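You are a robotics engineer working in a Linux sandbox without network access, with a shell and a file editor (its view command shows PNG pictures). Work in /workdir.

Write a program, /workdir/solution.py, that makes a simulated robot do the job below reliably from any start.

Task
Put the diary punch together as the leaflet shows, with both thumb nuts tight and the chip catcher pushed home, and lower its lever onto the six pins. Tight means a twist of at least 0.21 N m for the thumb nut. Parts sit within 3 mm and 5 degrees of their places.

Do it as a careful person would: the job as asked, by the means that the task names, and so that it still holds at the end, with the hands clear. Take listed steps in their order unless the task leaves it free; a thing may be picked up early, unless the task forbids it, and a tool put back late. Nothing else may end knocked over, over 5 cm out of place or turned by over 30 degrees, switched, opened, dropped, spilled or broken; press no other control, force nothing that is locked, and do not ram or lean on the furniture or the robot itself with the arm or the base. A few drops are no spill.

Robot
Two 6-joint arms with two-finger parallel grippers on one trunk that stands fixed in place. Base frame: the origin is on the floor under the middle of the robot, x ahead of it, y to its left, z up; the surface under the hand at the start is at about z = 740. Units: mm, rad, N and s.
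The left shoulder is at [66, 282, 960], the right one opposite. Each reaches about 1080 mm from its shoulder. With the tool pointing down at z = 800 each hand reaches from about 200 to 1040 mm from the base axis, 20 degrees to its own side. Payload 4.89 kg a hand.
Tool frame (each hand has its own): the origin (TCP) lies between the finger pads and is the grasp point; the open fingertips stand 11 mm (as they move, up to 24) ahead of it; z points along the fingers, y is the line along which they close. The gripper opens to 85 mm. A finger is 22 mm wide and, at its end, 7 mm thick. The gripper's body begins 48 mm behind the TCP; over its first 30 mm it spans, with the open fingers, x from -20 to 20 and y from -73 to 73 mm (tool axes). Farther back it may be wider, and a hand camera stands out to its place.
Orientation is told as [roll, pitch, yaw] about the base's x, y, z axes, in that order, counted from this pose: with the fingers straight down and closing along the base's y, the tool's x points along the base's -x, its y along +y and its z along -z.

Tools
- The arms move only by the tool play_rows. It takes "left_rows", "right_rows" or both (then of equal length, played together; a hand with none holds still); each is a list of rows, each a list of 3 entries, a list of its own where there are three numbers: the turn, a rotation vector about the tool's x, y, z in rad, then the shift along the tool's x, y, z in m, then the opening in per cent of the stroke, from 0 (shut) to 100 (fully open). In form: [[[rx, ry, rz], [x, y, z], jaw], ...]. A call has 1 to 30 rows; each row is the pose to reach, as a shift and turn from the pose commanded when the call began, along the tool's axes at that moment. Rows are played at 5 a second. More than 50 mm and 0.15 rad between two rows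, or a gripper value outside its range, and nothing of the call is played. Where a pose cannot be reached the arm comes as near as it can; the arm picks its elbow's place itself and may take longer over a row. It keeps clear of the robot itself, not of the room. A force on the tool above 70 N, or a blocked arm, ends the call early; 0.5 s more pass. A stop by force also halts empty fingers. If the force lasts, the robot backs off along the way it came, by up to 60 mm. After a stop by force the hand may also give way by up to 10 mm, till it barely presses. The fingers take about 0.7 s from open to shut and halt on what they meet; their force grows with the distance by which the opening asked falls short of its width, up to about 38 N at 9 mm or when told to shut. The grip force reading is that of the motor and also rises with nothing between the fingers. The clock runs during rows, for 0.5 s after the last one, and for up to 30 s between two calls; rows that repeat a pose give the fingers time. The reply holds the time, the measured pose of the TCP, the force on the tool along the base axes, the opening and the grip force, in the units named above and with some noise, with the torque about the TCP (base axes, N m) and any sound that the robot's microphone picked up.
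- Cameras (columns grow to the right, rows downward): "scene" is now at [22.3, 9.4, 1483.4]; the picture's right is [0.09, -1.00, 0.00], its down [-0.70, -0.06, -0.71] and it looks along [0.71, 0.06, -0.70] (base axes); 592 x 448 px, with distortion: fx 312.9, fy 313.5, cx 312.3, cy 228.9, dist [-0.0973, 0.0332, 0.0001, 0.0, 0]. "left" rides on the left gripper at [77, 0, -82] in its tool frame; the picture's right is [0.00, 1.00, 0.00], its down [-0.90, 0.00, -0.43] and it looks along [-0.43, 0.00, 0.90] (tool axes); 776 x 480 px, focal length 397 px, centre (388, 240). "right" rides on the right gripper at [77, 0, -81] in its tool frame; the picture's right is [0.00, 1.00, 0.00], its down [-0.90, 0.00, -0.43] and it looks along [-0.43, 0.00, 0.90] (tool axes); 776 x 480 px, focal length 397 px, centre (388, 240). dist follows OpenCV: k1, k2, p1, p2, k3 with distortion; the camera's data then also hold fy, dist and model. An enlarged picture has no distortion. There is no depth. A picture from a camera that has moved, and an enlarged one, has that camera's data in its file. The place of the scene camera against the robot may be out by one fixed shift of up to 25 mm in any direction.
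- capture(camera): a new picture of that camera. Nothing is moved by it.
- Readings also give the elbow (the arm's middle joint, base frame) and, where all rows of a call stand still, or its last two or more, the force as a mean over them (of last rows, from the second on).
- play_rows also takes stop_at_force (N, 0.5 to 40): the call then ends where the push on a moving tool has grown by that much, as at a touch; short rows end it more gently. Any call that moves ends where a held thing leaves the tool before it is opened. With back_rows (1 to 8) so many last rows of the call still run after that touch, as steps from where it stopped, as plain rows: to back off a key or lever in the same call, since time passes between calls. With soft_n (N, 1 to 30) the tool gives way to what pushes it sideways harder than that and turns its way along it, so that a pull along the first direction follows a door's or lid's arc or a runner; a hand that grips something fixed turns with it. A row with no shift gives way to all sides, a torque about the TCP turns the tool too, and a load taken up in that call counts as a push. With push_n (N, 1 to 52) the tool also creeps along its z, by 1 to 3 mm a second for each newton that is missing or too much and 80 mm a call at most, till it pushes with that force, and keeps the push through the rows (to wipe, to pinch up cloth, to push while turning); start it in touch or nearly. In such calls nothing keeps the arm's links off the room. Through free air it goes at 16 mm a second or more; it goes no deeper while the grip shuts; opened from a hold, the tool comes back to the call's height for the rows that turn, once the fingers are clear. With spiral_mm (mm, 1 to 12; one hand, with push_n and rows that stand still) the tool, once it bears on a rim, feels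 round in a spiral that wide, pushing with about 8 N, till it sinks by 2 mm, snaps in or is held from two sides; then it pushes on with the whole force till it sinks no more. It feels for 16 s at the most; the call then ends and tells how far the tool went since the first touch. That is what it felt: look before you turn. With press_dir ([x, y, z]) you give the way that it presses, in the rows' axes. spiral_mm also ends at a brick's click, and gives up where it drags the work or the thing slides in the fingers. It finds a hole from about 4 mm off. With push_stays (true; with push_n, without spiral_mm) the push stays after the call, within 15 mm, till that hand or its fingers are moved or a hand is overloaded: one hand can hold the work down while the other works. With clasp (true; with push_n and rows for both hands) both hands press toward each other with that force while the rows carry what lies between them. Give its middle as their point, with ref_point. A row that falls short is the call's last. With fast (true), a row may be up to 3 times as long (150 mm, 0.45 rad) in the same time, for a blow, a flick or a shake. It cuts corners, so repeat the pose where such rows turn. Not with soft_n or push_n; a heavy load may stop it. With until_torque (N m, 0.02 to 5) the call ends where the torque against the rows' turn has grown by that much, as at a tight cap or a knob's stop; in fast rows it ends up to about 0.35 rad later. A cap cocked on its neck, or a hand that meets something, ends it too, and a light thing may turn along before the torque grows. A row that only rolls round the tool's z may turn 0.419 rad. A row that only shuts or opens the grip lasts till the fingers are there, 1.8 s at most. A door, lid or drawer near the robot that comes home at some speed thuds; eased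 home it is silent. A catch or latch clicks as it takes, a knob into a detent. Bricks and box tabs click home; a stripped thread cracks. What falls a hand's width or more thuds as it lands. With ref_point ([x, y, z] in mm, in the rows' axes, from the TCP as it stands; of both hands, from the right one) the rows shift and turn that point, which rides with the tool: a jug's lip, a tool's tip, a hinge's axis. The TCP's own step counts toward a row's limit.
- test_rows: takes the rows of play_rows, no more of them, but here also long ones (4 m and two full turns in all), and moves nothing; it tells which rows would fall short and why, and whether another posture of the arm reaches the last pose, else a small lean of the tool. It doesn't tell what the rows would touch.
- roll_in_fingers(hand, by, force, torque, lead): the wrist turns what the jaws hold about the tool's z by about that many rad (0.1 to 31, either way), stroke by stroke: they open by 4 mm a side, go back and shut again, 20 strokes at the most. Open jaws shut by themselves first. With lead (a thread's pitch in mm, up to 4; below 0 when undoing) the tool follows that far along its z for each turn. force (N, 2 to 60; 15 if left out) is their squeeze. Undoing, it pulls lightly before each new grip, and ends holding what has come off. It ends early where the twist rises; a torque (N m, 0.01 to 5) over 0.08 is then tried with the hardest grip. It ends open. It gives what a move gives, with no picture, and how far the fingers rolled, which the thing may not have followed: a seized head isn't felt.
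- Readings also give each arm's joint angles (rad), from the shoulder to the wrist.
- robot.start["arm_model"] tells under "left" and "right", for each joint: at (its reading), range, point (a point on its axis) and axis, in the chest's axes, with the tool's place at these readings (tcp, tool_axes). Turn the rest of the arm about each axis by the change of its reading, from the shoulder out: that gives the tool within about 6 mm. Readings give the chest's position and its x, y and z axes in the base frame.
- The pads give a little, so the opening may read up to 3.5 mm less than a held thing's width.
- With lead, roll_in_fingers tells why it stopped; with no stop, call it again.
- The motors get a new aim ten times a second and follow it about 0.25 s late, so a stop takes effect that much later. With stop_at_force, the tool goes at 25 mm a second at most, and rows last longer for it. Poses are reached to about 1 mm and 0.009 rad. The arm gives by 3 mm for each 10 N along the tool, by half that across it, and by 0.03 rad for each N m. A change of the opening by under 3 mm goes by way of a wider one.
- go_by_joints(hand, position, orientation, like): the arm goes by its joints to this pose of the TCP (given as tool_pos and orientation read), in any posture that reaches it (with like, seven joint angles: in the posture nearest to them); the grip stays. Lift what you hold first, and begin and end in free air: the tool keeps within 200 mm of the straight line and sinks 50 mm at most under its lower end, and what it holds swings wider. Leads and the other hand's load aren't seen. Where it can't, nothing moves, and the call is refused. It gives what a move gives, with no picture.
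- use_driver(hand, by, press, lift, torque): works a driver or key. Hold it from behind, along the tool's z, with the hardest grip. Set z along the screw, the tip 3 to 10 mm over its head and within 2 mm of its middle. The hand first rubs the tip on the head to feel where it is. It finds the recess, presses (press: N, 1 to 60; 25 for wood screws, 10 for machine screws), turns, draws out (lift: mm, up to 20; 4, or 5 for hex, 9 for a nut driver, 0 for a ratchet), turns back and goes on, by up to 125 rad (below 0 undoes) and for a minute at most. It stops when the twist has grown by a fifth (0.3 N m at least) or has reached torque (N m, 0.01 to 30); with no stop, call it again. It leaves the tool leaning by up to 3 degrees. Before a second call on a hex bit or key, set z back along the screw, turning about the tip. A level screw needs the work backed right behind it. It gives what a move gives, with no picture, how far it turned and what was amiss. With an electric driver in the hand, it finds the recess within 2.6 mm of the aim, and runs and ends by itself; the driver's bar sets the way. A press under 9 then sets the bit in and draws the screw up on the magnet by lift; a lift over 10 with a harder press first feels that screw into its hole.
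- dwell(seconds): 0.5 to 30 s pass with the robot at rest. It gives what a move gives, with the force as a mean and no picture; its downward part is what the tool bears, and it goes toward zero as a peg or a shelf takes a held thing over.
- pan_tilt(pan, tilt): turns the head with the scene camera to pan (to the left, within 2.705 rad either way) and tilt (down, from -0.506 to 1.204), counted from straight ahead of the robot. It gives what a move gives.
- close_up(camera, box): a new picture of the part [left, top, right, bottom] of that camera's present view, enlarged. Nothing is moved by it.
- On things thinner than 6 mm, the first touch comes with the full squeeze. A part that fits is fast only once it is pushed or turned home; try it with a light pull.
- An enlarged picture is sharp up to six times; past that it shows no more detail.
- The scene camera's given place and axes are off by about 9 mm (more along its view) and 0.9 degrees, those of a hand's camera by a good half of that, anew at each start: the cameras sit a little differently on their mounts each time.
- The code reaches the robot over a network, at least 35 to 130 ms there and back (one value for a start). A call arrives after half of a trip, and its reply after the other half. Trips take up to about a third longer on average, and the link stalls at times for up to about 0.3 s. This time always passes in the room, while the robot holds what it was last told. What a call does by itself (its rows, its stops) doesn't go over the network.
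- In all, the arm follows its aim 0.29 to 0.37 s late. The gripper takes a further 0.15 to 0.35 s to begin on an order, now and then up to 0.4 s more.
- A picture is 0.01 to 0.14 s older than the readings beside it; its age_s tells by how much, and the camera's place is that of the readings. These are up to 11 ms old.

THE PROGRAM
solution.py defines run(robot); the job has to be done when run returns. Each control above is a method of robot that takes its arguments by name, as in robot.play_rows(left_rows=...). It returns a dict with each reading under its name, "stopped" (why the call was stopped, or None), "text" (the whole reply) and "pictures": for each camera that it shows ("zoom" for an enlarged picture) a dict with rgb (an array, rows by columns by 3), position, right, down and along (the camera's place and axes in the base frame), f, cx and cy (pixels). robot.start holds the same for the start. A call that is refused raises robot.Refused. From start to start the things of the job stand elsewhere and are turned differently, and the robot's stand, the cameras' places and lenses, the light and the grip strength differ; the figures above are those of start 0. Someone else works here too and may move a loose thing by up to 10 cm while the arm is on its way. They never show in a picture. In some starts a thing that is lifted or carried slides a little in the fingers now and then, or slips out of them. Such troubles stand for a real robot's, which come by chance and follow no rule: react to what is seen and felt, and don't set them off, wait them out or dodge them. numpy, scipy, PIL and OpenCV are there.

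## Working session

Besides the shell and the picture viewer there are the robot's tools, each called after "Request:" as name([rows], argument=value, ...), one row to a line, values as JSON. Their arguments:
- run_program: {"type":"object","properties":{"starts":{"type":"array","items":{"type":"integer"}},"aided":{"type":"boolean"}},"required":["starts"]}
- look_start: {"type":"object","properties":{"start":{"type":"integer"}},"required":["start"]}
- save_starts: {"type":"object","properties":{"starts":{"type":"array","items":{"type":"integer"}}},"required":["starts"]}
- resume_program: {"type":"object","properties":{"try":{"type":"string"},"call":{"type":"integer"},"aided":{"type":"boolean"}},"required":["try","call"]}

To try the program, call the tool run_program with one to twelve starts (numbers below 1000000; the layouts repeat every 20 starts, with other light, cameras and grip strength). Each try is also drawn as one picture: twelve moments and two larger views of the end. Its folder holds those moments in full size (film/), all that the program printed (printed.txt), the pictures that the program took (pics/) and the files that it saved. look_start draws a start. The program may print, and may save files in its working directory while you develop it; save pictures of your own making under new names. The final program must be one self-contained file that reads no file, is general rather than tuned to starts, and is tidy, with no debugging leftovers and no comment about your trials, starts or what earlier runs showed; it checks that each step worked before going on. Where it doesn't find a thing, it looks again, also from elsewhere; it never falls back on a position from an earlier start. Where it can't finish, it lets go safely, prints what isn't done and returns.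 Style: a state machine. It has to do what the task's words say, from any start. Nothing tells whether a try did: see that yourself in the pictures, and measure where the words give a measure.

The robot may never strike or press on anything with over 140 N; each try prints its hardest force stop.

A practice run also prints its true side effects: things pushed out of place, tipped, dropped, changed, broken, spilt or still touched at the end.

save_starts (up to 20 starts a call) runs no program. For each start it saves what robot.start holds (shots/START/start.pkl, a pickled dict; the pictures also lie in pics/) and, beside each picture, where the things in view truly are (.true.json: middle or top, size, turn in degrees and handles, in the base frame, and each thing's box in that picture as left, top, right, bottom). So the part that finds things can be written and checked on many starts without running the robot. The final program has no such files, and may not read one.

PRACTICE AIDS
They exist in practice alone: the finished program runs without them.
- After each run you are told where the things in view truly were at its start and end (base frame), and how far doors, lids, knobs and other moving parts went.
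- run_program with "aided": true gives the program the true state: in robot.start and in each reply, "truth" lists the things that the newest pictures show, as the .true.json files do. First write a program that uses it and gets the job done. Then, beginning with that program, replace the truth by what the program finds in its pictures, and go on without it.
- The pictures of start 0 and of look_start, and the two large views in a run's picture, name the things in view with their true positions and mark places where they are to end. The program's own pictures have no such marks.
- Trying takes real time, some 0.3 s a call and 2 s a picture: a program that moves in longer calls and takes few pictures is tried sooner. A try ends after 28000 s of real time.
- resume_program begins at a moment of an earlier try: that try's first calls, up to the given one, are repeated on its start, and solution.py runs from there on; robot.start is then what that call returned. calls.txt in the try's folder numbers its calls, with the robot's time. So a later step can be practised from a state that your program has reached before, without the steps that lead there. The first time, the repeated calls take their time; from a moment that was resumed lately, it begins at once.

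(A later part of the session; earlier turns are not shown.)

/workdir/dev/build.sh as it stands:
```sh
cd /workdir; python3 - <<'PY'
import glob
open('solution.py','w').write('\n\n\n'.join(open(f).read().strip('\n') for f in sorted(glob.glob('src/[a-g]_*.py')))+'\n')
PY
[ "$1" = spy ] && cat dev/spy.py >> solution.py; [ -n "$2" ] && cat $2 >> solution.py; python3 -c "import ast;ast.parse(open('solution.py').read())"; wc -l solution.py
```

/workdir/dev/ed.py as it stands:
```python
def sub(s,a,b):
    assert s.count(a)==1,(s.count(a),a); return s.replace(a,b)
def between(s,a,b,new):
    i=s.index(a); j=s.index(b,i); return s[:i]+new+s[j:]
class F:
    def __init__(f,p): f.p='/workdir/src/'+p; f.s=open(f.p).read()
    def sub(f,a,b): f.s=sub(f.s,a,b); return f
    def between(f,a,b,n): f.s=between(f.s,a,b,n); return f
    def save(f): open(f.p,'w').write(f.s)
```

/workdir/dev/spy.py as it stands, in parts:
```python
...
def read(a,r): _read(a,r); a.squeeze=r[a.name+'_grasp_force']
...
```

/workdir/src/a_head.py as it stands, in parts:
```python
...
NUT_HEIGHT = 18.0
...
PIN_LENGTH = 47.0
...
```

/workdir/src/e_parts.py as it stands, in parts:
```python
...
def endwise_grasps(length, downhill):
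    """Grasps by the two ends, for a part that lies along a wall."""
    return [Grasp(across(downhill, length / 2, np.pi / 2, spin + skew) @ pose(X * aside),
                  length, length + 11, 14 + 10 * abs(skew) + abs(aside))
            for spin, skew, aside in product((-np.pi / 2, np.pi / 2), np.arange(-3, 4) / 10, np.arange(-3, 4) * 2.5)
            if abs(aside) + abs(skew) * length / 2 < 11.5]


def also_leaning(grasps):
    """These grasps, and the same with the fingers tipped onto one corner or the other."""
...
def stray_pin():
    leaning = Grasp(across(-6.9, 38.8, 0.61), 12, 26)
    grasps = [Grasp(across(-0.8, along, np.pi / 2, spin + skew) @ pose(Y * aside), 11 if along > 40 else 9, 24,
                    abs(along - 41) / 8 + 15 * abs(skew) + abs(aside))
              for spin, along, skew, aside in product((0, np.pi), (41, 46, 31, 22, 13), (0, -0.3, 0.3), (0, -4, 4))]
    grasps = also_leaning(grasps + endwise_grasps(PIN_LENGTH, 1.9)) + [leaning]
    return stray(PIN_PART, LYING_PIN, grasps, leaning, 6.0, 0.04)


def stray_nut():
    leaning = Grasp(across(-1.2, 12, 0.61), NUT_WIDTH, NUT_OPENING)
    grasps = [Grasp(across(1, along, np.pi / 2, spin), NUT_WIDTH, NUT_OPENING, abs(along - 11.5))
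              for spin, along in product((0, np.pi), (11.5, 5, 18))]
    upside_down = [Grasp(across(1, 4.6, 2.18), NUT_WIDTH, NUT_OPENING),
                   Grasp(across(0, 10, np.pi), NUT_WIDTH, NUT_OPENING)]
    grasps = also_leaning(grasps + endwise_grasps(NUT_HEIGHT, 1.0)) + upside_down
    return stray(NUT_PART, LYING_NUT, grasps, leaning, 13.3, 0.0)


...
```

```bash
cd /workdir && cat src/c_view.py src/d_sight.py
```

```text
# --------------------------------------------------------------------------
# Pictures
# --------------------------------------------------------------------------

def given_pose(picture):
    axes = np.array([picture['right'], picture['down'], picture['along']]).T
    return pose(picture['position'], Rotation.from_matrix(axes).as_matrix())


def box_corners(xs, ys, zs):
    return np.array(list(product(xs, ys, zs)), float)


def fingertip(width):
    """How far ahead of the TCP the fingers end at this opening."""
    return np.sqrt(57.0 ** 2 - (width / 2 - 5) ** 2) - 32.5


def gripper_solids(width):
    """Convex pieces of the gripper at this opening, in the tool's frame."""
    half, tip = width / 2, fingertip(width)
    solids = []
    for side in (1, -1):
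        root = box_corners((-12, 12), (side * half, side * (half + 14)), (tip - 38,))
        end = box_corners((-11, 11), (side * half, side * (half + 8)), (tip,))
        joint = box_corners((-20, 20), (side * (half + 2), side * (half + 32)), (tip - 52, tip - 38))
        body = box_corners((-20, 20), (side * 6, side * 73), (-60,))
        solids += [np.vstack([root, end]), np.vstack([joint, body])]
    return solids


class View:
    """A picture with its camera. A hand's camera is placed by that hand's tool."""

    def __init__(self, picture, arm=None):
        self.rgb = cv2.GaussianBlur(picture['rgb'].astype(np.float32), (0, 0), 0.6)
        self.focal = np.array([picture['f'], picture.get('fy', picture['f'])])
        self.centre = np.array([picture['cx'], picture['cy']]) - 0.5
        self.radial = tuple(picture.get('dist', (0, 0)))[:2]
        self.clear = np.ones(self.rgb.shape[:2], np.uint8)
        self.believed = arm.tool @ arm.mount if arm else given_pose(picture)
        self.camera = self.believed
        if arm:
            for solid in gripper_solids(arm.width):
                self.cover(place(arm.tool, solid))

    @property
    def eye(self):
        return self.camera[:3, 3]

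    def pixels(self, points):
        seen = (np.asarray(points, float) - self.eye) @ self.camera[:3, :3]
        flat = seen[..., :2] / np.maximum(seen[..., 2:], 1.0)
        if any(self.radial):
            square = np.minimum((flat ** 2).sum(-1, keepdims=True), 4.0)
            flat = flat * (1 + self.radial[0] * square + self.radial[1] * square ** 2)
        return flat * self.focal + self.centre

    def scale(self, point):
        """Pixels to the mm at this point."""
        return self.focal[0] / max((point - self.eye) @ self.camera[:3, 2], 1.0)

    def cover(self, solid):
        """Leaves out of account what lies behind this convex solid."""
        corners = np.clip(self.pixels(solid), -2e4, 2e4)
        cv2.fillConvexPoly(self.clear, cv2.convexHull(np.round(corners).astype(np.int32)), 0)

    def without(self, solids):
        view = copy(self)
        view.clear = self.clear.copy()
        for solid in solids:
            view.cover(solid)
        return view

    @staticmethod
    def sample(image, pixels, method=cv2.INTER_LINEAR):
        pixels = np.clip(pixels, -1e4, 1e4).astype(np.float32)
        return cv2.remap(image, pixels[..., 0], pixels[..., 1], method)

    def shows(self, pixels):
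        return self.sample(self.clear, pixels, cv2.INTER_NEAREST) > 0

    def colours(self, points):
        return self.sample(self.rgb, self.pixels(points)[None])[0]


# --------------------------------------------------------------------------
# What the things look like
# --------------------------------------------------------------------------

def bevelled(xs, ys, zs, bevel):
    spans = np.array([xs, ys, zs], float)
    return np.vstack([box_corners(*(spans + np.outer(1 - axis, (bevel, -bevel)))) for axis in np.eye(3)])


def cylinder(radius, zs, at=(0, 0), corners=20):
    angles = np.linspace(0, 2 * np.pi, corners, endpoint=False)
    return np.array([(at[0] + radius * np.cos(angle), at[1] + radius * np.sin(angle), z)
                     for z in zs for angle in angles])


def any_colour(colours):
    return colours / 2


def any_hue(colours):
    return 100 * np.diff(np.log(colours + 15))


def blueness(colours):
    return colours[..., 2] - colours[..., 1]


def redness(colours):
    return colours[..., 0] - colours[..., 1]


def yellowness(colours):
    return 100 * np.log((colours[..., 1] + 15) / (colours[..., 2] + 15))


def darkness(colours):
    return -80 * np.log(colours.mean(-1) + 15)


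def lightness(colours):
    return -darkness(colours)


def blackness(colours):
    """High for black, and low for any colour, even where it lies in deep shadow."""
    red, green, blue = np.moveaxis(colours, -1, 0)
    hue = (np.minimum(red, blue) - green) / (colours.mean(-1) + 15)
    return 0.6 * colours.min(-1) - 0.8 * colours.max(-1) + 100 * hue


@dataclass
class Thing:
    """A thing's looks.

    `outlines`: pairs of convex solids and a shade that is higher within their joint
    outline than outside it, or just differs if it is a vector. The first one is searched
    for from above, at the height `level`, within `margin` of it or else on the `face`.
    `least_support`: the share of each outline that a picture has to bear out.
    `tint`: a test of the face's colour, given against the picture's brightness.
    `least_shade`: from where on the first outline's shade tells it from the table.
    """
    name: str
    outlines: list
    least_support: tuple
    level: float = 0.0
    yaws: tuple = (0.0,)
    grain: float = 1.0
    margin: float = 0.0
    face: np.ndarray = None
    tint: callable = None
    least_shade: float = 0.0


def bar(name, thickness, bore, tint):
    holes = ([cylinder(bore, [thickness], (0, y)) for y in PIN_HOLES_Y]
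             + [cylinder(bore + 1.2, [thickness], (0, y)) for y in (-STUD_Y, STUD_Y)])
    top = box_corners((-15, 15), (-92, 92), [thickness])
    face = box_corners((-11, -8, 8, 11), np.linspace(-87, 87, 13), [thickness])
    return Thing(name, [(holes, darkness), ([top], any_colour)], (0.3, 0.6), level=thickness,
                 yaws=np.radians(np.arange(-90, 90, 2)), grain=1.25, face=face, tint=tint)


PUNCH_SOLIDS = [bevelled((-125.2, 100.2), (-100.2, 100.2), (-0.5, PLATE_TOP), 1),
                bevelled((TUNNEL_MOUTH, 80.2), (-96.2, 96.2), (0, BLOCK_TOP), 0.4),
                bevelled((52.2, 78), (20.4, 31.9), (0, 112.7), 2),
                bevelled((52.2, 78), (-31.9, -20.4), (0, 112.7), 2)]
PUNCH = Thing('punch', [
    (PUNCH_SOLIDS, blueness),
    ([box_corners((-7.6, 7.6), (-62, 62), [BLOCK_TOP])], darkness),
    ([cylinder(4.2, [6.5], (-112.3, y)) for y in (-88.2, 88.2)], redness)],
    (0.6, 0, 0), level=15, yaws=np.radians(np.arange(-42, 43, 3)), grain=4, margin=30)
TUNNEL_WALLS = [box_corners((TUNNEL_MOUTH - 1, 80), ys, zs) for ys, zs in (
    ((-96, 96), (29, BLOCK_TOP)), ((-96, -61), (PLATE_TOP, BLOCK_TOP)), ((61, 96), (PLATE_TOP, BLOCK_TOP)))]
OPEN_LEVER = [place(pose(HINGE, turn(Y * LEVER_OPEN)), box_corners(xs, ys, (-12, 12)))
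              for xs, ys in (((-205, 0), (-13, 13)), ((-74, -56), (-58, 58)))]
LEVER = Thing('lever', [([cylinder(11, (140, 200)) @ turn(-Y * np.pi / 2).T], blackness)], (0.5,))
CATCHER = Thing('chip catcher', [
    ([bevelled((-33.2, 33.2), (-60.3, 60.3), (-0.5, 21.2), 2.8),
      bevelled((-55, -25), (-9, 9), (2, 19.5), 1.7)], redness)],
    (0.55,), level=12, yaws=np.radians(np.arange(-180, 180, 5)), grain=2, margin=12)
DIE = bar('die plate', DIE_THICK, 2.8, lambda colour: colour.mean() < 1.1)
GUIDE = bar('pin guide', GUIDE_THICK, 3.15, lambda colour: colour.mean() >= 1.1)
NUT = Thing('thumb nut', [
    ([cylinder(13.6, (5, NUT_HEIGHT), corners=36)], blackness),
    ([cylinder(4.4, [NUT_HEIGHT])], darkness)],
    (0.5, 0.15), level=11, margin=9, face=cylinder(6.3, [NUT_HEIGHT]),
    tint=lambda colour: colour[1] < 1.4 * colour[2])
LYING_NUT = replace(NUT, least_support=(0.45, 0, 0), least_shade=-40, outlines=NUT.outlines + [
    ([cylinder(8.2, (0, 4.5))], yellowness)])
PIN = Thing('pin', [
    ([cylinder(5.4, (PIN_LENGTH - PIN_HEAD + 0.5, PIN_LENGTH - 0.4))], yellowness),
    ([cylinder(5.7, [PIN_LENGTH - 0.4])], any_colour)],
    (0.4, 0.6), level=PIN_LENGTH - PIN_HEAD / 2, grain=0.75, margin=6, face=cylinder(3, [PIN_LENGTH]),
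    tint=lambda colour: colour[1] > 0.6 * colour[0] and colour[1] > 1.1 * colour[2])
PIN_SHAFT = [np.vstack([cylinder(1.6, [0]), cylinder(3, (2, 15))]), cylinder(4.8, (17, 35))]
HELD_PIN = replace(PIN, least_support=(0.15, 0.25, 0.2), outlines=[
    PIN.outlines[0], ([cylinder(5.5, [PIN_LENGTH - 0.2])], lightness), (PIN_SHAFT, any_colour)])
LYING_PIN = replace(PIN, least_support=(0.4, 0.4), least_shade=55, outlines=[
    PIN.outlines[0], (PIN_SHAFT + PIN.outlines[0][0], any_hue)])


# --------------------------------------------------------------------------
# Finding and measuring them
# --------------------------------------------------------------------------

def top_view(view, middle, half, grain):
    """The picture laid out flat on a level square. Gives its points, colours and what is seen."""
    steps = np.arange(-half, half + grain, grain)
    points = middle + np.stack([*np.meshgrid(steps, steps), np.zeros((len(steps),) * 2)], -1)
    pixels = view.pixels(points)
    return points, view.sample(view.rgb, pixels), view.shows(pixels)


def stencil(solids, yaw, grain, size):
    mask = np.zeros((2 * size + 1,) * 2, np.uint8)
    for solid in solids:
        corners = (solid @ turn(Z * yaw).T)[:, :2] / grain + size
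        cv2.fillConvexPoly(mask, cv2.convexHull(np.round(16 * corners).astype(np.int32)), 1, shift=4)
    return mask


def spot(view, thing, middle, half, most=4):
    """Rough poses of things like this one that stand on a level square, best first."""
    solids, shade = thing.outlines[0]
    points, colours, seen = top_view(view, middle + Z * thing.level, half, thing.grain)
    if not seen.any():
        return []
    shades = shade(colours)
    shades = np.where(seen, shades - np.median(shades[seen]), 0).astype(np.float32)
    size = int((np.linalg.norm(np.vstack(solids)[:, :2], axis=1).max() + 10 + thing.margin) / thing.grain)

    padded = (fft.next_fast_len(len(shades) + size, real=True),) * 2
    plain, squared = fft.rfft2(shades, padded), fft.rfft2(shades ** 2, padded)

    def means(mask, *spectra):
        kernel = fft.rfft2(mask[::-1, ::-1].astype(np.float32) / int(mask.sum()), padded)
        kept = slice(size, size + len(shades))
        return [fft.irfft2(spectrum * kernel, padded)[kept, kept] for spectrum in spectra]

    best, best_yaw = np.zeros_like(shades), np.zeros_like(shades)
    for yaw in thing.yaws:
        inside = stencil(solids, yaw, thing.grain, size)
        if thing.margin:
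            window = cv2.distanceTransform(1 - inside, cv2.DIST_L2, 3) * thing.grain < thing.margin
        else:
            window = stencil([thing.face], yaw, thing.grain, size)
        level, square = means(window, plain, squared)
        scatter = np.sqrt(np.maximum(square - level ** 2, 0) + SHADE_NOISE ** 2)
        balance = float(np.sqrt(inside.sum() / (window.sum() - inside.sum())))
        likeness = (means(inside, plain)[0] - level) * balance / scatter
        best_yaw[likeness > best] = yaw
        best = np.maximum(best, likeness)
    found = []
    while len(found) < most and best.max() > 0.45:
        peak = np.unravel_index(best.argmax(), best.shape)
        found.append(upright(points[peak] - Z * thing.level, best_yaw[peak]))
        best[np.linalg.norm(points - points[peak], axis=-1) < 22] = 0
    return found


def trace(view, frame, solids):
    """Points of the solids on their joint outline in a picture, with its outward normals."""
    points, normals, borders = [], [], []
    for solid in solids:
        pixels = view.pixels(place(frame, solid))
        order = cv2.convexHull(pixels.astype(np.float32), returnPoints=False)[:, 0]
        corners, pixels = solid[order], pixels[order]
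        sides = np.roll(pixels, -1, 0) - pixels
        outward = unit(sides[:, ::-1] * (1, -1))
        ends = np.concatenate([[0], np.cumsum(np.linalg.norm(sides, axis=1))])
        along = np.linspace(0, ends[-1], int(np.clip(ends[-1] / 3, 16, 300)), endpoint=False) + 0.01
        side = np.clip(np.searchsorted(ends, along) - 1, 0, len(sides) - 1)
        share = (along - ends[side]) / np.maximum(np.diff(ends)[side], 1e-6)
        points.append(corners[side] + share[:, None] * (np.roll(corners, -1, 0) - corners)[side])
        normals.append(outward[side])
        borders.append((outward, (outward * pixels).sum(1)))
    points, normals = np.vstack(points), np.vstack(normals)
    outside = view.pixels(place(frame, points)) + 1.5 * normals
    free = view.shows(outside[None])[0]
    for outward, offsets in borders:
        free &= (outside @ outward.T > offsets).any(1)
    return points[free], normals[free]


def nearby_edges(view, pixels, normals, shade, reach):
    """Where the picture has an edge within `reach` pixels along each normal, and how strong."""
    step = max(reach / 12, 0.5)
    offsets = step * np.arange(-round(reach / step) - 3, round(reach / step) + 4)
    lines = pixels[:, None] + offsets[:, None] * normals[:, None]
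    colours = view.sample(view.rgb, lines)
    drop = shade(colours[:, :-4]) - shade(colours[:, 4:])
    if drop.ndim > 2:
        drop = np.linalg.norm(drop, axis=-1)
    seen = view.shows(lines)
    drop, offsets = drop * (seen[:, :-4] & seen[:, 4:]), offsets[2:-2]
    peaks = (drop[:, 1:-1] >= drop[:, :-2]) & (drop[:, 1:-1] >= drop[:, 2:])
    merit = drop[:, 1:-1] * peaks * (1 - 0.5 * (offsets[1:-1] / offsets[-1]) ** 2)
    rows, best = np.arange(len(drop)), merit.argmax(1) + 1
    before, peak, after = drop[rows, best - 1], drop[rows, best], drop[rows, best + 1]
    offset = offsets[best] + step * np.clip((after - before) / (2 * (2 * peak - before - after) + 1e-6), -1, 1)
    return pixels + offset[:, None] * normals, merit.max(1)


@dataclass
class Sighting:
    """A measured pose, with the share of each outline that the pictures bear out."""
    thing: Thing
    frame: np.ndarray
    support: list
    mount_error: np.ndarray = None

    def __bool__(self):
        return bool(np.all(np.greater_equal(self.support, self.thing.least_support)))


def measure(views, thing, guess, spread, reach, pivot=None, calibrate=False):
    """Fits a thing's outlines to the edges in the pictures.

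    `spread`: how far off the guess may be along and about its own axes, or those of
    `pivot`. `reach`: how far from their places the edges are looked for. With
    `calibrate` the way that the camera sits on its mount is fitted too.
    """
    pivot = guess if pivot is None else pivot
    from_pivot = inverse(pivot) @ guess
    spread = np.concatenate([spread, MOUNT_SPREAD if calibrate else []])
    state = np.zeros(len(spread))

    def frame_at(state):
        change = state * spread
        if calibrate:
            for view in views:
                view.camera = view.believed @ nudge(change[6:])
        return pivot @ nudge(change[:6]) @ from_pivot

    def misses(state):
        frame = frame_at(state)
        return np.concatenate([((view.pixels(place(frame, points)) - edges) * normals).sum(1) / scale
                               for view, scale, points, normals, edges in matches])

    for reach in np.geomspace(reach, 1.0, 5):
        frame, matches, strengths, owners = frame_at(state), [], [], []
        for view in views:
            scale = view.scale(place(frame, Z * thing.level))
            for number, (solids, shade) in enumerate(thing.outlines):
                points, normals = trace(view, frame, solids)
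                if len(points):
                    edges, strength = nearby_edges(view, view.pixels(place(frame, points)), normals,
                                                   shade, max(reach * scale, 2.0))
                    matches.append((view, scale, points, normals, edges))
                    strengths.append(strength)
                    owners += [number] * len(points)
        if not matches:
            return Sighting(thing, guess, [0.0] * len(thing.outlines))
        strengths, owners = np.concatenate(strengths), np.array(owners)
        for _ in range(3):
            miss = misses(state)
            slopes = np.array([misses(state + 1e-3 * axis) - miss for axis in np.eye(len(state))]) / 1e-3
            weights = np.clip(strengths / 12, 0, 1) ** 2 / (1 + (miss / (0.3 * reach)) ** 2) / reach ** 2
            state = state - np.linalg.solve((slopes * weights) @ slopes.T + np.eye(len(state)),
                                            (slopes * weights) @ miss + state)
    scales = np.concatenate([np.full(len(points), scale) for _, scale, points, _, _ in matches])
    borne_out = (np.abs(misses(state)) < 0.3 + 0.6 / scales) & (strengths > 5)
    support = [borne_out[owners == number].sum() / max((owners == number).sum(), 16)
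               for number in range(len(thing.outlines))]
    return Sighting(thing, frame_at(state), support, nudge((state * spread)[6:]) if calibrate else None)


def best_sighting(views, thing, guesses, spread, reach, pivot=None):
    """The pose that the pictures bear out best, or None."""
    sightings = [measure(views, thing, guess, spread, reach, pivot) for guess in guesses]
    best = max(filter(None, sightings), key=lambda sighting: sum(sighting.support), default=None)
    return best.frame if best else None


def resting_near(view, thing, guess):
    """The pose of a thing that rests near this guess and as high, or None."""
    return best_sighting([view], thing, [guess], (4, 4, 0.3, 0, 0, 0.08), 5, pose(guess[:3, 3]))


def has_tint(view, thing, frame):
    if thing.tint is None:
        return True
    brightness = np.median(view.rgb.mean(-1)[view.clear > 0])
    return thing.tint(np.median(view.colours(place(frame, thing.face)), 0) / brightness)


def all_standing(view, thing, middle, most):
    """The poses of all such things that the picture shows on a level round `middle`."""
    frames = [resting_near(view, thing, guess) for guess in spot(view, thing, middle, 260, most)]
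    return [frame for frame in frames if frame is not None and has_tint(view, thing, frame)]


def patches(view, thing, point):
    """What has the shade of a round thing's widest piece and, as far off as `point`, its size.

    Gives how well each pixel suits, and the middles of the patches, the likeliest first.
    """
    solids, shade = thing.outlines[0]
    width = 2 * solids[0][:, 0].max() * view.scale(point)
    weights = np.clip((shade(view.rgb) - thing.least_shade) / 20, 0, 1) * view.clear
    disc = cv2.getStructuringElement(cv2.MORPH_ELLIPSE, (2 * round(width / 9) + 1,) * 2)
    mask = ndimage.binary_fill_holes(cv2.morphologyEx(np.uint8(weights > 0), cv2.MORPH_CLOSE, disc))
    mask = cv2.morphologyEx(np.uint8(mask), cv2.MORPH_OPEN, disc)
    _, labels, stats, middles = cv2.connectedComponentsWithStats(mask)
    extent = np.maximum(stats[:, cv2.CC_STAT_WIDTH], stats[:, cv2.CC_STAT_HEIGHT])
    mass = np.bincount(labels.ravel(), weights.ravel()) * (extent < 2.8 * width) / width ** 2
    likeliest = [label for label in np.argsort(-np.minimum(mass, 1)) if mass[label] > 0.15]
    return np.float32(np.isin(labels, likeliest) * (0.5 + 0.5 * weights)), middles[likeliest]


def round_things(view, thing, middle):
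    """Where the lines of sight to what may be such round things meet the level of `middle`."""
    rays = [view.camera[:3, :3] @ (*((pixel - view.centre) / view.focal), 1)
            for pixel in patches(view, thing, middle)[1]]
    return [view.eye + ray * (middle[2] - view.eye[2]) / ray[2] for ray in rays if ray[2] < -0.5]


def tilted(thing, point, axis):
    """The pose of a round thing with its widest piece at this point, and its y downhill."""
    downhill = unit(axis * axis[2] - Z)
    return pose(point - thing.level * axis, np.array([np.cross(downhill, axis), downhill, axis]).T)


def round_pose(views, thing, near):
    """The pose of a round thing over about this point of the table, however it lies, or None."""
    steps, heights = np.arange(-40, 41, 1.5), np.arange(-20, 81, 1.5)
    points = near + box_corners(steps, steps, heights).reshape(len(steps), -1, 3)
    votes = sum(view.sample(patches(view, thing, near)[0], view.pixels(points)) for view in views)
    radius = thing.outlines[0][0][0][:, 0].max()
    votes = ndimage.gaussian_filter(votes.reshape(len(steps), len(steps), -1) ** 3, radius / 2, mode='constant')
    point = points.reshape(-1, 3)[votes.argmax()]
    guesses = [tilted(thing, point, turn(Z * yaw) @ turn(Y * tilt) @ Z)
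               for tilt in np.linspace(0.01, np.pi - 0.01, 9)
               for yaw in np.linspace(0, 2 * np.pi, int(28 * np.sin(tilt)) + 1, endpoint=False)]
    frame = best_sighting(views, thing, guesses, (2, 2, 3, 0.1, 0.1, 0.1), 4, pose(point))
    if frame is None:
        return None
    point = place(frame, Z * thing.level)
    if frame[2, 2] < UPRIGHT:
        return tilted(thing, point, frame[:3, 2])
    return best_sighting(views, thing, [pose(point - Z * thing.level)], (2, 2, 2, 0, 0, 0), 3)
```

```bash
cd /workdir && ls runs data | head -60; cat dev/sum.sh; cat dev/x_far.py; sh dev/sum.sh data/028_start* 2>/dev/null | cut -c1-220 | head -120
```

```text
data:
015_start2
015_start3
015_start4
015_start5
018_start10
018_start11
018_start12
018_start13
018_start14
018_start15
018_start6
018_start7
018_start8
018_start9
020_start16
020_start17
021_start23
021_start26
022_start0
022_start1
022_start2
022_start3
022_start4
022_start5
023_start0
023_start1
023_start2
024_start10
024_start6
024_start7
024_start8
024_start9
025_start0
025_start1
025_start6
025_start9
026_start0
026_start12
026_start15
026_start6
026_start9
027_start32
027_start33
027_start34
027_start35
027_start36
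027_start37
027_start38
027_start39
027_start40
027_start41
027_start42
027_start43
028_start1
028_start14
028_start19
028_start6

runs:
for d in "$@"; do echo "== $d"; grep -E -A1 "measure_round \[" $d/log.txt | grep choose > /tmp/_g; grep -E "PRINT|CRASH|Error|SLIP|stop:|measure_round \[|^calls" $d/log.txt | cat - /tmp/_g | sed -E 's/^ *(PRINT|stop:) ([0-9.]+)/\2 \1/; s/^ +//; s/.*SLIP.*-> ([0-9.]+) (.*)/\1 SLIP \2/' | sort -n | grep -v "left the tool" | sed -E 's/\[\(\[.*//; s/Setback in "[^"]*": //; s/measure_round \[[^]]*\]/meas/; s/array//; s/ +/ /g; s/choose_grasp/grasp/; s/stopped in row//; s/; the commanded.*//' | cut -c1-110; done

_overview=Bench.overview
def experiment(job):
    b=job.bench; job.state=job.find_punch(); job.state=State.STRAY_PIN
    rng=np.random.default_rng(int(abs(b.arms[0].mount[0,3])*1000))
    L=[t for m in META for t in m['truth'] if t['name']=='leaflet'][0]
    nrm=turn(Z*np.radians(L['yaw']+90))[:,0]
    foot=lambda y:L['centre'][0]+(-96-(y-L['centre'][1])*nrm[1])/nrm[0]
    cover=[np.vstack([f[:3,3]+cylinder(9,(10,50))]) for f in b.loose[PIN_PART]]
    f=min(b.loose[PIN_PART],key=lambda f:f[0,3]+f[1,3]*0.1); b.loose[PIN_PART]=[]
    b.loose[NUT_PART]=[n for n in b.loose[NUT_PART]]
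    def overview(s,p,y):
        v,m=_overview(s,p,y); return v.without(cover),m
    Bench.overview=overview
    b.take(PIN_PART,f,job.pins[0]); a=b.hold.arm
    a.move(shifted(a.aim,40*Z),step=15)
    b.travel(a,pose((700,-330,810),tool_axes(-0.8,0.8))); a.feel(-50*Z,3); b.let_go()
    b.last_seen[PIN_PART]=pose((700,-330,740))
    S=STRAY_PIN
    for k in range(5):
        for attempt in range(4):
            try:
                job.pick_up_stray(S,None)
                if b.loose[S.laid]: log('PRINT',SPY.last['t'],'FETCHED',attempt); break
                b.loose[PIN_PART]=[]
            except (Setback,SPY.Refused) as e: log('PRINT',SPY.last['t'],'setback',e); b.free_the_hand()
        else: return
        if k==4: return
        F=b.loose[S.laid].pop()
        while True:
            y=rng.uniform(-250,-75); d=rng.uniform(0,2*np.pi); ax=unit((np.cos(d),np.sin(d),0.04))
            x=min(foot(y)-rng.uniform(12,40)-23.5*abs(ax[0]),1015)
            if x-23.5*abs(ax[0])>890 or y>-95 or y<-245: break
        goal=tilted(LYING_PIN,np.array([x,y,745.6])+17.5*ax,ax)
        log('PRINT',SPY.last['t'],'far %.0f %.0f dir %.0f foot %.0f'%(x,y,np.degrees(d),foot(y)))
        arm,fr,g=b.choose_grasp(replace(S.fallen,turns=(0,)),goal,F)
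        try:
            one=replace(S.fallen,grasps=[g],turns=(0,))
            b.take(one,F,Seat(one,goal,-Z,run=0)); b.set_down(goal)
        except (Setback,SPY.Refused) as e: log('PRINT',SPY.last['t'],'placing failed',e); b.hold=None; b.free_the_hand()
        b.bumps=[]; b.last_seen[PIN_PART]=pose((860,-170,745))
def run(robot):
    global SPY
    SPY=Spy(robot); t0=time.process_time()
    try:
        SPY.job=Job(SPY); experiment(SPY.job)
    except Exception: log('CRASH',traceback.format_exc()); builtins.print('CRASH')
    finally: pickle.dump(META,open('meta.pkl','wb')); log('calls',SPY.n,'cpu',time.process_time()-t0)
== data/028_start1
calls 212 cpu 195.172097653
109.0 grasp right yaw -2.35 2.25 lean 0.02 w 11 cost 0.0 reach 233 218
109.0 meas (([ 724.9, -304.8, 745.2]), [-0.7, -0.71, 0.02]) 
183.9 PRINT FETCHED 0
183.9 PRINT far 945 -109 dir 46 foot 979
183.9 meas (([ 709. , -202. , 745.5]), [-0.62, 0.79, 0.03]) 
244.0 grasp right yaw 0.80 2.25 lean 0.53 w 9 cost 3.5 reach 91 149
244.0 meas (([ 945.6, -107.3, 745.9]), [0.69, 0.72, 0.03]) 
309.2 PRINT FETCHED 0
309.2 PRINT far 912 -225 dir 209 foot 946
309.2 meas (([ 707.8, -204.4, 745.2]), [-0.63, 0.78, 0.04]) 
365.6 grasp right yaw 0.23 -0.89 lean 0.03 w 9 cost 1.2 reach 26 215
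365.6 meas (([ 913.6, -226.8, 745.9]), [-0.97, -0.23, 0.03]) 
421.3 PRINT FETCHED 0
421.3 PRINT far 932 -118 dir 44 foot 977
421.3 meas (([ 707.2, -204.5, 745.3]), [-0.63, 0.78, 0.03]) 
486.2 grasp right yaw 0.76 2.25 lean 0.53 w 9 cost 2.4 reach 103 154
486.2 meas (([ 932.3, -117.8, 745.6]), [0.72, 0.69, 0.03]) 
550.0 PRINT FETCHED 0
550.0 PRINT far 922 -185 dir 258 foot 957
550.0 meas (([ 707.5, -204.1, 745. ]), [-0.62, 0.78, 0.04]) 
581.6 PRINT placing failed the pin is not between the fingers
603.0 grasp right yaw 1.45 2.25 lean 0.03 w 11 cost 0.0 reach 215 218
603.0 meas (([ 707.2, -214.1, 745.6]), [0.12, 0.99, 0.03]) 
661.2 PRINT FETCHED 0
661.2 meas (([ 707.4, -204.7, 745.6]), [-0.63, 0.77, 0.03]) 
== data/028_start14
calls 177 cpu 157.408157564
110.9 grasp right yaw -2.23 2.25 lean 0.02 w 11 cost 0.0 reach 224 219
110.9 meas (([ 732.9, -301.2, 746.5]), [-0.62, -0.79, 0.02]) 
185.1 PRINT FETCHED 0
185.1 PRINT far 1003 -242 dir 220 foot 1042
185.1 meas (([ 707. , -203.8, 746.5]), [-0.62, 0.78, 0.03]) 
260.8 grasp right yaw -2.43 2.25 lean 0.47 w 11 cost 0.0 reach 62 261
260.8 meas (([1002.9, -243.2, 746.5]), [-0.76, -0.65, 0.03]) 
338.4 PRINT FETCHED 0
338.4 PRINT far 976 -173 dir 174 foot 1037
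338.4 meas (([ 706.7, -204.9, 745.9]), [-0.61, 0.79, 0.04]) 
367.6 PRINT placing failed the pin is not between the fingers
386.9 PRINT FETCHED 0
386.9 PRINT far 972 -141 dir 6 foot 1035
386.9 meas (([ 728.1, -217.5, 746.6]), [-0.73, 0.68, 0.02]) 
415.3 PRINT placing failed the part slipped out of the fingers
415.3 SLIP [734.2, -209.6, 910.5] 0.1 30
437.0 grasp right yaw -0.74 2.25 lean 0.03 w 11 cost 0.0 reach 155 219
437.0 meas (([ 783.6, -262.6, 746.8]), [0.74, -0.68, 0.03]) 
506.6 PRINT FETCHED 0
506.6 PRINT far 1005 -145 dir 105 foot 1035
506.6 meas (([ 705.9, -204. , 746.5]), [-0.64, 0.77, 0.03]) 
530.8 PRINT placing failed the fingers met something on the way to the pin
549.7 PRINT FETCHED 0
549.7 meas (([ 705.9, -203.9, 746.4]), [-0.64, 0.77, 0.03]) 
== data/028_start19
calls 233 cpu 197.092957924
109.0 grasp right yaw -2.08 2.25 lean 0.01 w 11 cost 0.0 reach 224 219
109.0 meas (([ 735.7, -314.5, 744.4]), [-0.49, -0.87, 0.01]) 
148.4 PRINT setback the part slipped out of the fingers
148.4 SLIP [727.6, -330.5, 907.3] 0.0 30
169.1 grasp right yaw 1.50 2.25 lean 0.02 w 11 cost 0.0 reach 294 219
169.1 meas (([ 659.6, -407.7, 744.4]), [0.07, 1.0, 0.02]) 
233.4 PRINT FETCHED 1
233.4 PRINT far 981 -171 dir 207 foot 1032
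233.4 meas (([ 704.8, -203.7, 745. ]), [-0.63, 0.78, 0.02]) 
298.1 grasp right yaw 0.49 -0.89 lean 0.48 w 11 cost 0.0 reach 83 261
298.1 meas (([ 980.8, -171.2, 745.3]), [-0.88, -0.47, 0.02]) 
358.8 PRINT FETCHED 0
358.8 PRINT far 1000 -233 dir 359 foot 1048
358.8 meas (([ 705.7, -204.2, 744.6]), [-0.64, 0.77, 0.02]) 
422.1 grasp right yaw 0.00 2.25 lean 0.53 w 9 cost 1.2 reach 65 160
422.1 meas (([1001.5, -232.8, 745.7]), [1.0, 0.0, 0.03]) 
491.3 PRINT FETCHED 0
491.3 PRINT far 1010 -161 dir 279 foot 1030
491.3 meas (([ 706.5, -205.4, 745.2]), [-0.63, 0.78, 0.02]) 
523.0 PRINT placing failed the pin is not between the fingers
546.6 PRINT FETCHED 0
546.6 PRINT far 985 -176 dir 316 foot 1034
546.6 meas (([ 707.7, -232.9, 744.1]), [-0.4, 0.91, 0.02]) 
612.4 grasp right yaw -0.76 2.25 lean 0.53 w 9 cost 3.5 reach 21 151
612.4 meas (([ 984.6, -176.6, 746. ]), [0.72, -0.69, 0.03]) 
686.9 PRINT FETCHED 0
686.9 meas (([ 706.9, -203.6, 745.1]), [-0.63, 0.78, 0.03]) 
== data/028_start6
calls 155 cpu 76.78183374000001
111.9 grasp right yaw -2.23 2.25 lean 0.02 w 11 cost 0.0 reach 234 220
111.9 meas (([ 723.3, -312.2, 746. ]), [-0.62, -0.79, 0.02]) 
190.4 PRINT FETCHED 0
190.4 PRINT far 982 -117 dir 255 foot 1023
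190.4 meas (([ 706. , -204.7, 745.8]), [-0.63, 0.78, 0.03]) 
223.4 PRINT placing failed the pin is not between the fingers
245.3 grasp right yaw 0.97 2.25 lean 0.02 w 11 cost 0.0 reach 210 220
245.3 meas (([ 705.7, -207.5, 746.5]), [0.56, 0.83, 0.02]) 
279.5 PRINT setback the part slipped out of the fingers
279.5 SLIP [697.8, -190.9, 909.5] 0.0 22
322.9 PRINT setback no loose pin is to be seen
367.0 PRINT setback no loose pin is to be seen
411.0 PRINT setback no loose pin is to be seen
```

```bash
cd /workdir && cat dev/spy.py
```

```text
# ---- development logging
import pickle, builtins, traceback, time
np.set_printoptions(suppress=True,precision=1,linewidth=200)
META=[]; LOG=open('log.txt','w')
def log(*a): builtins.print(*a,file=LOG,flush=True)
def print(*a): log('PRINT',SPY.last['t'],*a)
class Spy:
    def __init__(s,r): s.r=r; s.start=r.start; s.Refused=r.Refused; s.last=r.start; s.n=0; s.job=None; s.truth=[]
    def __getattr__(s,n):
        f=getattr(s.r,n)
        def g(**k):
            s.n+=1
            r=f(**k); before=s.last
            if 't' in r: s.last=r
            if 'left the tool' in (r.get('stopped') or ''):
                h=[x for x in('left','right') if x+'_rows' in k][0]; log('   SLIP',[f.name for f in traceback.extract_stack()[-6:-2]],before['t'],before[h+'_tool_pos'],before[h+'_width'],'->',r['t'],r[h+'_tool_pos'],r[h+'_width'],len(k[h+'_rows']))
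            st=r.get('stopped')
            if st and 'changed by' not in st and 'torque grew' not in st: log('   stop:',r['t'],st[:110])
            if st and 'torque grew' in st: log('     tq',r['t'],st[:260])
            ex=[l for l in r['text'].split('\n') if 'sound' in l or 'heard' in l or 'thud' in l or 'click' in l or 'crack' in l]
            if ex: log('   sound:',s.last['t'],ex)
            if n in('capture','close_up'):
                p=list(r['pictures'].values())[0]; s.truth=r.get('truth',[])
                tag=s.job.state.name+' '+'/'.join(f.name for f in traceback.extract_stack()[:-1] if f.name in('calibrate','overview','measure_round','sight_again','follow_slide','examine','lever_angle'))
                arm=[a for a in s.job.bench.arms if a.name==k['camera']]
                META.append(dict(tag=tag,cam=k['camera'],mount=arm[0].mount.copy() if arm else None,pic={a:b for a,b in p.items() if a!='rgb'},truth=s.truth,read={a:b for a,b in s.last.items() if a not in('pictures','text','truth','arm_model')}))
                log(' pic',len(META)-1,'call',s.n,'t',s.last['t'],tag,k['camera'])
            return r
        return g
TRUE={'chip catcher':'chip catcher','die plate':'die plate','pin guide':'pin guide','thumb nut':'thumb nut','pin':'punch pin'}
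def error(thing,F):
    best=None
    for t in SPY.truth:
        if t['name']==TRUE.get(thing.name):
            c=np.array([*t['centre'][:2],t['foot_top_z'][0]])
            if 'catch' in t['name']: c=c+11*turn(Z*np.radians(t['yaw']+90))[:,0]
            if best is None or np.linalg.norm(F[:3,3]-c)<np.linalg.norm(best[0]): best=(F[:3,3]-c,t.get('tilt'))
    return '' if best is None else 'err %s tilt %s'%best
def best_sighting(views,thing,guesses,spread,reach,pivot=None):
    ss=[measure(views,thing,g,spread,reach,pivot) for g in guesses]
    b=max(filter(None,ss),key=lambda s:sum(s.support),default=None); s=b or max(ss,key=lambda s:sum(s.support))
    if b or 'overview' not in META[-1]['tag']:
        log('    see' if b else '    NOT',thing.name,len(ss),s.frame[:3,3],'d',s.frame[:3,3]-guesses[0][:3,3],'%.1f'%np.degrees(gap(s.frame,guesses[0])[1]),'sup',[round(float(x),2) for x in s.support],error(thing,s.frame))
    return b.frame if b else None
def wrap(cls,name,after):
    f=getattr(cls,name); static=isinstance(cls.__dict__[name],staticmethod)
    def g(*a,**k):
        r=f(*a,**k); log('  ',SPY.last['t'],name,*after(r,*a,**k)); return r
    setattr(cls,name,staticmethod(g) if static else g)
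wrap(Bench,'calibrate',lambda r,b,a:(a.name,b.punch[:3,3],np.degrees(heading(b.punch))))
wrap(Bench,'choose_grasp',lambda r,b,p,f,g:(r[0].name,'yaw %.2f %.2f'%(tool_yaw(r[1]@r[2].tool),tool_yaw(g@r[2].tool)),'lean %.2f'%np.arccos(-(r[1]@r[2].tool)[2,2]),'w',r[2].width,'cost %.1f'%r[2].cost,'reach %.0f %.0f'%(r[0].spare_reach(b.raised(r[1]@r[2].tool)),r[0].spare_reach(b.raised(g@r[2].tool)))))
wrap(Bench,'measure_round',lambda r,b,th,p:(p,None if r is None else (place(r,Z*(23.5 if th.name=='pin' else 9)),r[:3,2].round(2).tolist()),[(t['centre'],t['tilt']) for t in SPY.truth if t['name']==TRUE[th.name] and t['centre'][2]<805]))
wrap(Bench,'take',lambda r,b,p,f,s:(p.thing.name,'w',b.hold.arm.width,b.hold.arm.squeeze))
wrap(Bench,'push_home',lambda r,b,s:(r,b.hold.frame[:3,3]-s.frame[:3,3],b.hold.arm.force))
wrap(Arm,'search_hole',lambda r,a,*k:('SPIRAL',a.tool[:3,3]))
wrap(Job,'twist_nut',lambda r,a,o:(r,a.squeeze))
wrap(Job,'lever_angle',lambda r,j,a,e:(r if r is None else np.degrees(r),))
_read=Arm.read
def read(a,r): _read(a,r); a.squeeze=r[a.name+'_grasp_force']
Arm.read=read
_play=Arm.play
def play(a,poses,**o):
    r=_play(a,poses,**o)
    if 'until_torque' in o: log('     stroke',a.width,a.squeeze,a.force,a.moment[2],bool(r))
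    return r
Arm.play=play
def run(robot):
    global SPY
    SPY=Spy(robot); t0=time.process_time()
    try:
        SPY.job=Job(SPY); SPY.job.run()
    except Exception: log('CRASH',traceback.format_exc()); builtins.print('CRASH')
    finally: pickle.dump(META,open('meta.pkl','wb')); log('calls',SPY.n,'cpu',time.process_time()-t0)
```

```bash
cd /workdir && python3 - <<'PY'
exec(open('dev/ed.py').read())
F('e_parts.py').sub("grasps = also_leaning(grasps + endwise_grasps(PIN_LENGTH, 1.9)) + [leaning]","grasps = also_leaning(grasps) + endwise_grasps(PIN_LENGTH, 1.9) + [leaning]").sub("grasps = also_leaning(grasps + endwise_grasps(NUT_HEIGHT, 1.0)) + upside_down","grasps = also_leaning(grasps) + endwise_grasps(NUT_HEIGHT, 1.0) + upside_down").save()
PY
sh dev/build.sh spy; python3 -c "import solution"
```

```text
1662 solution.py
```

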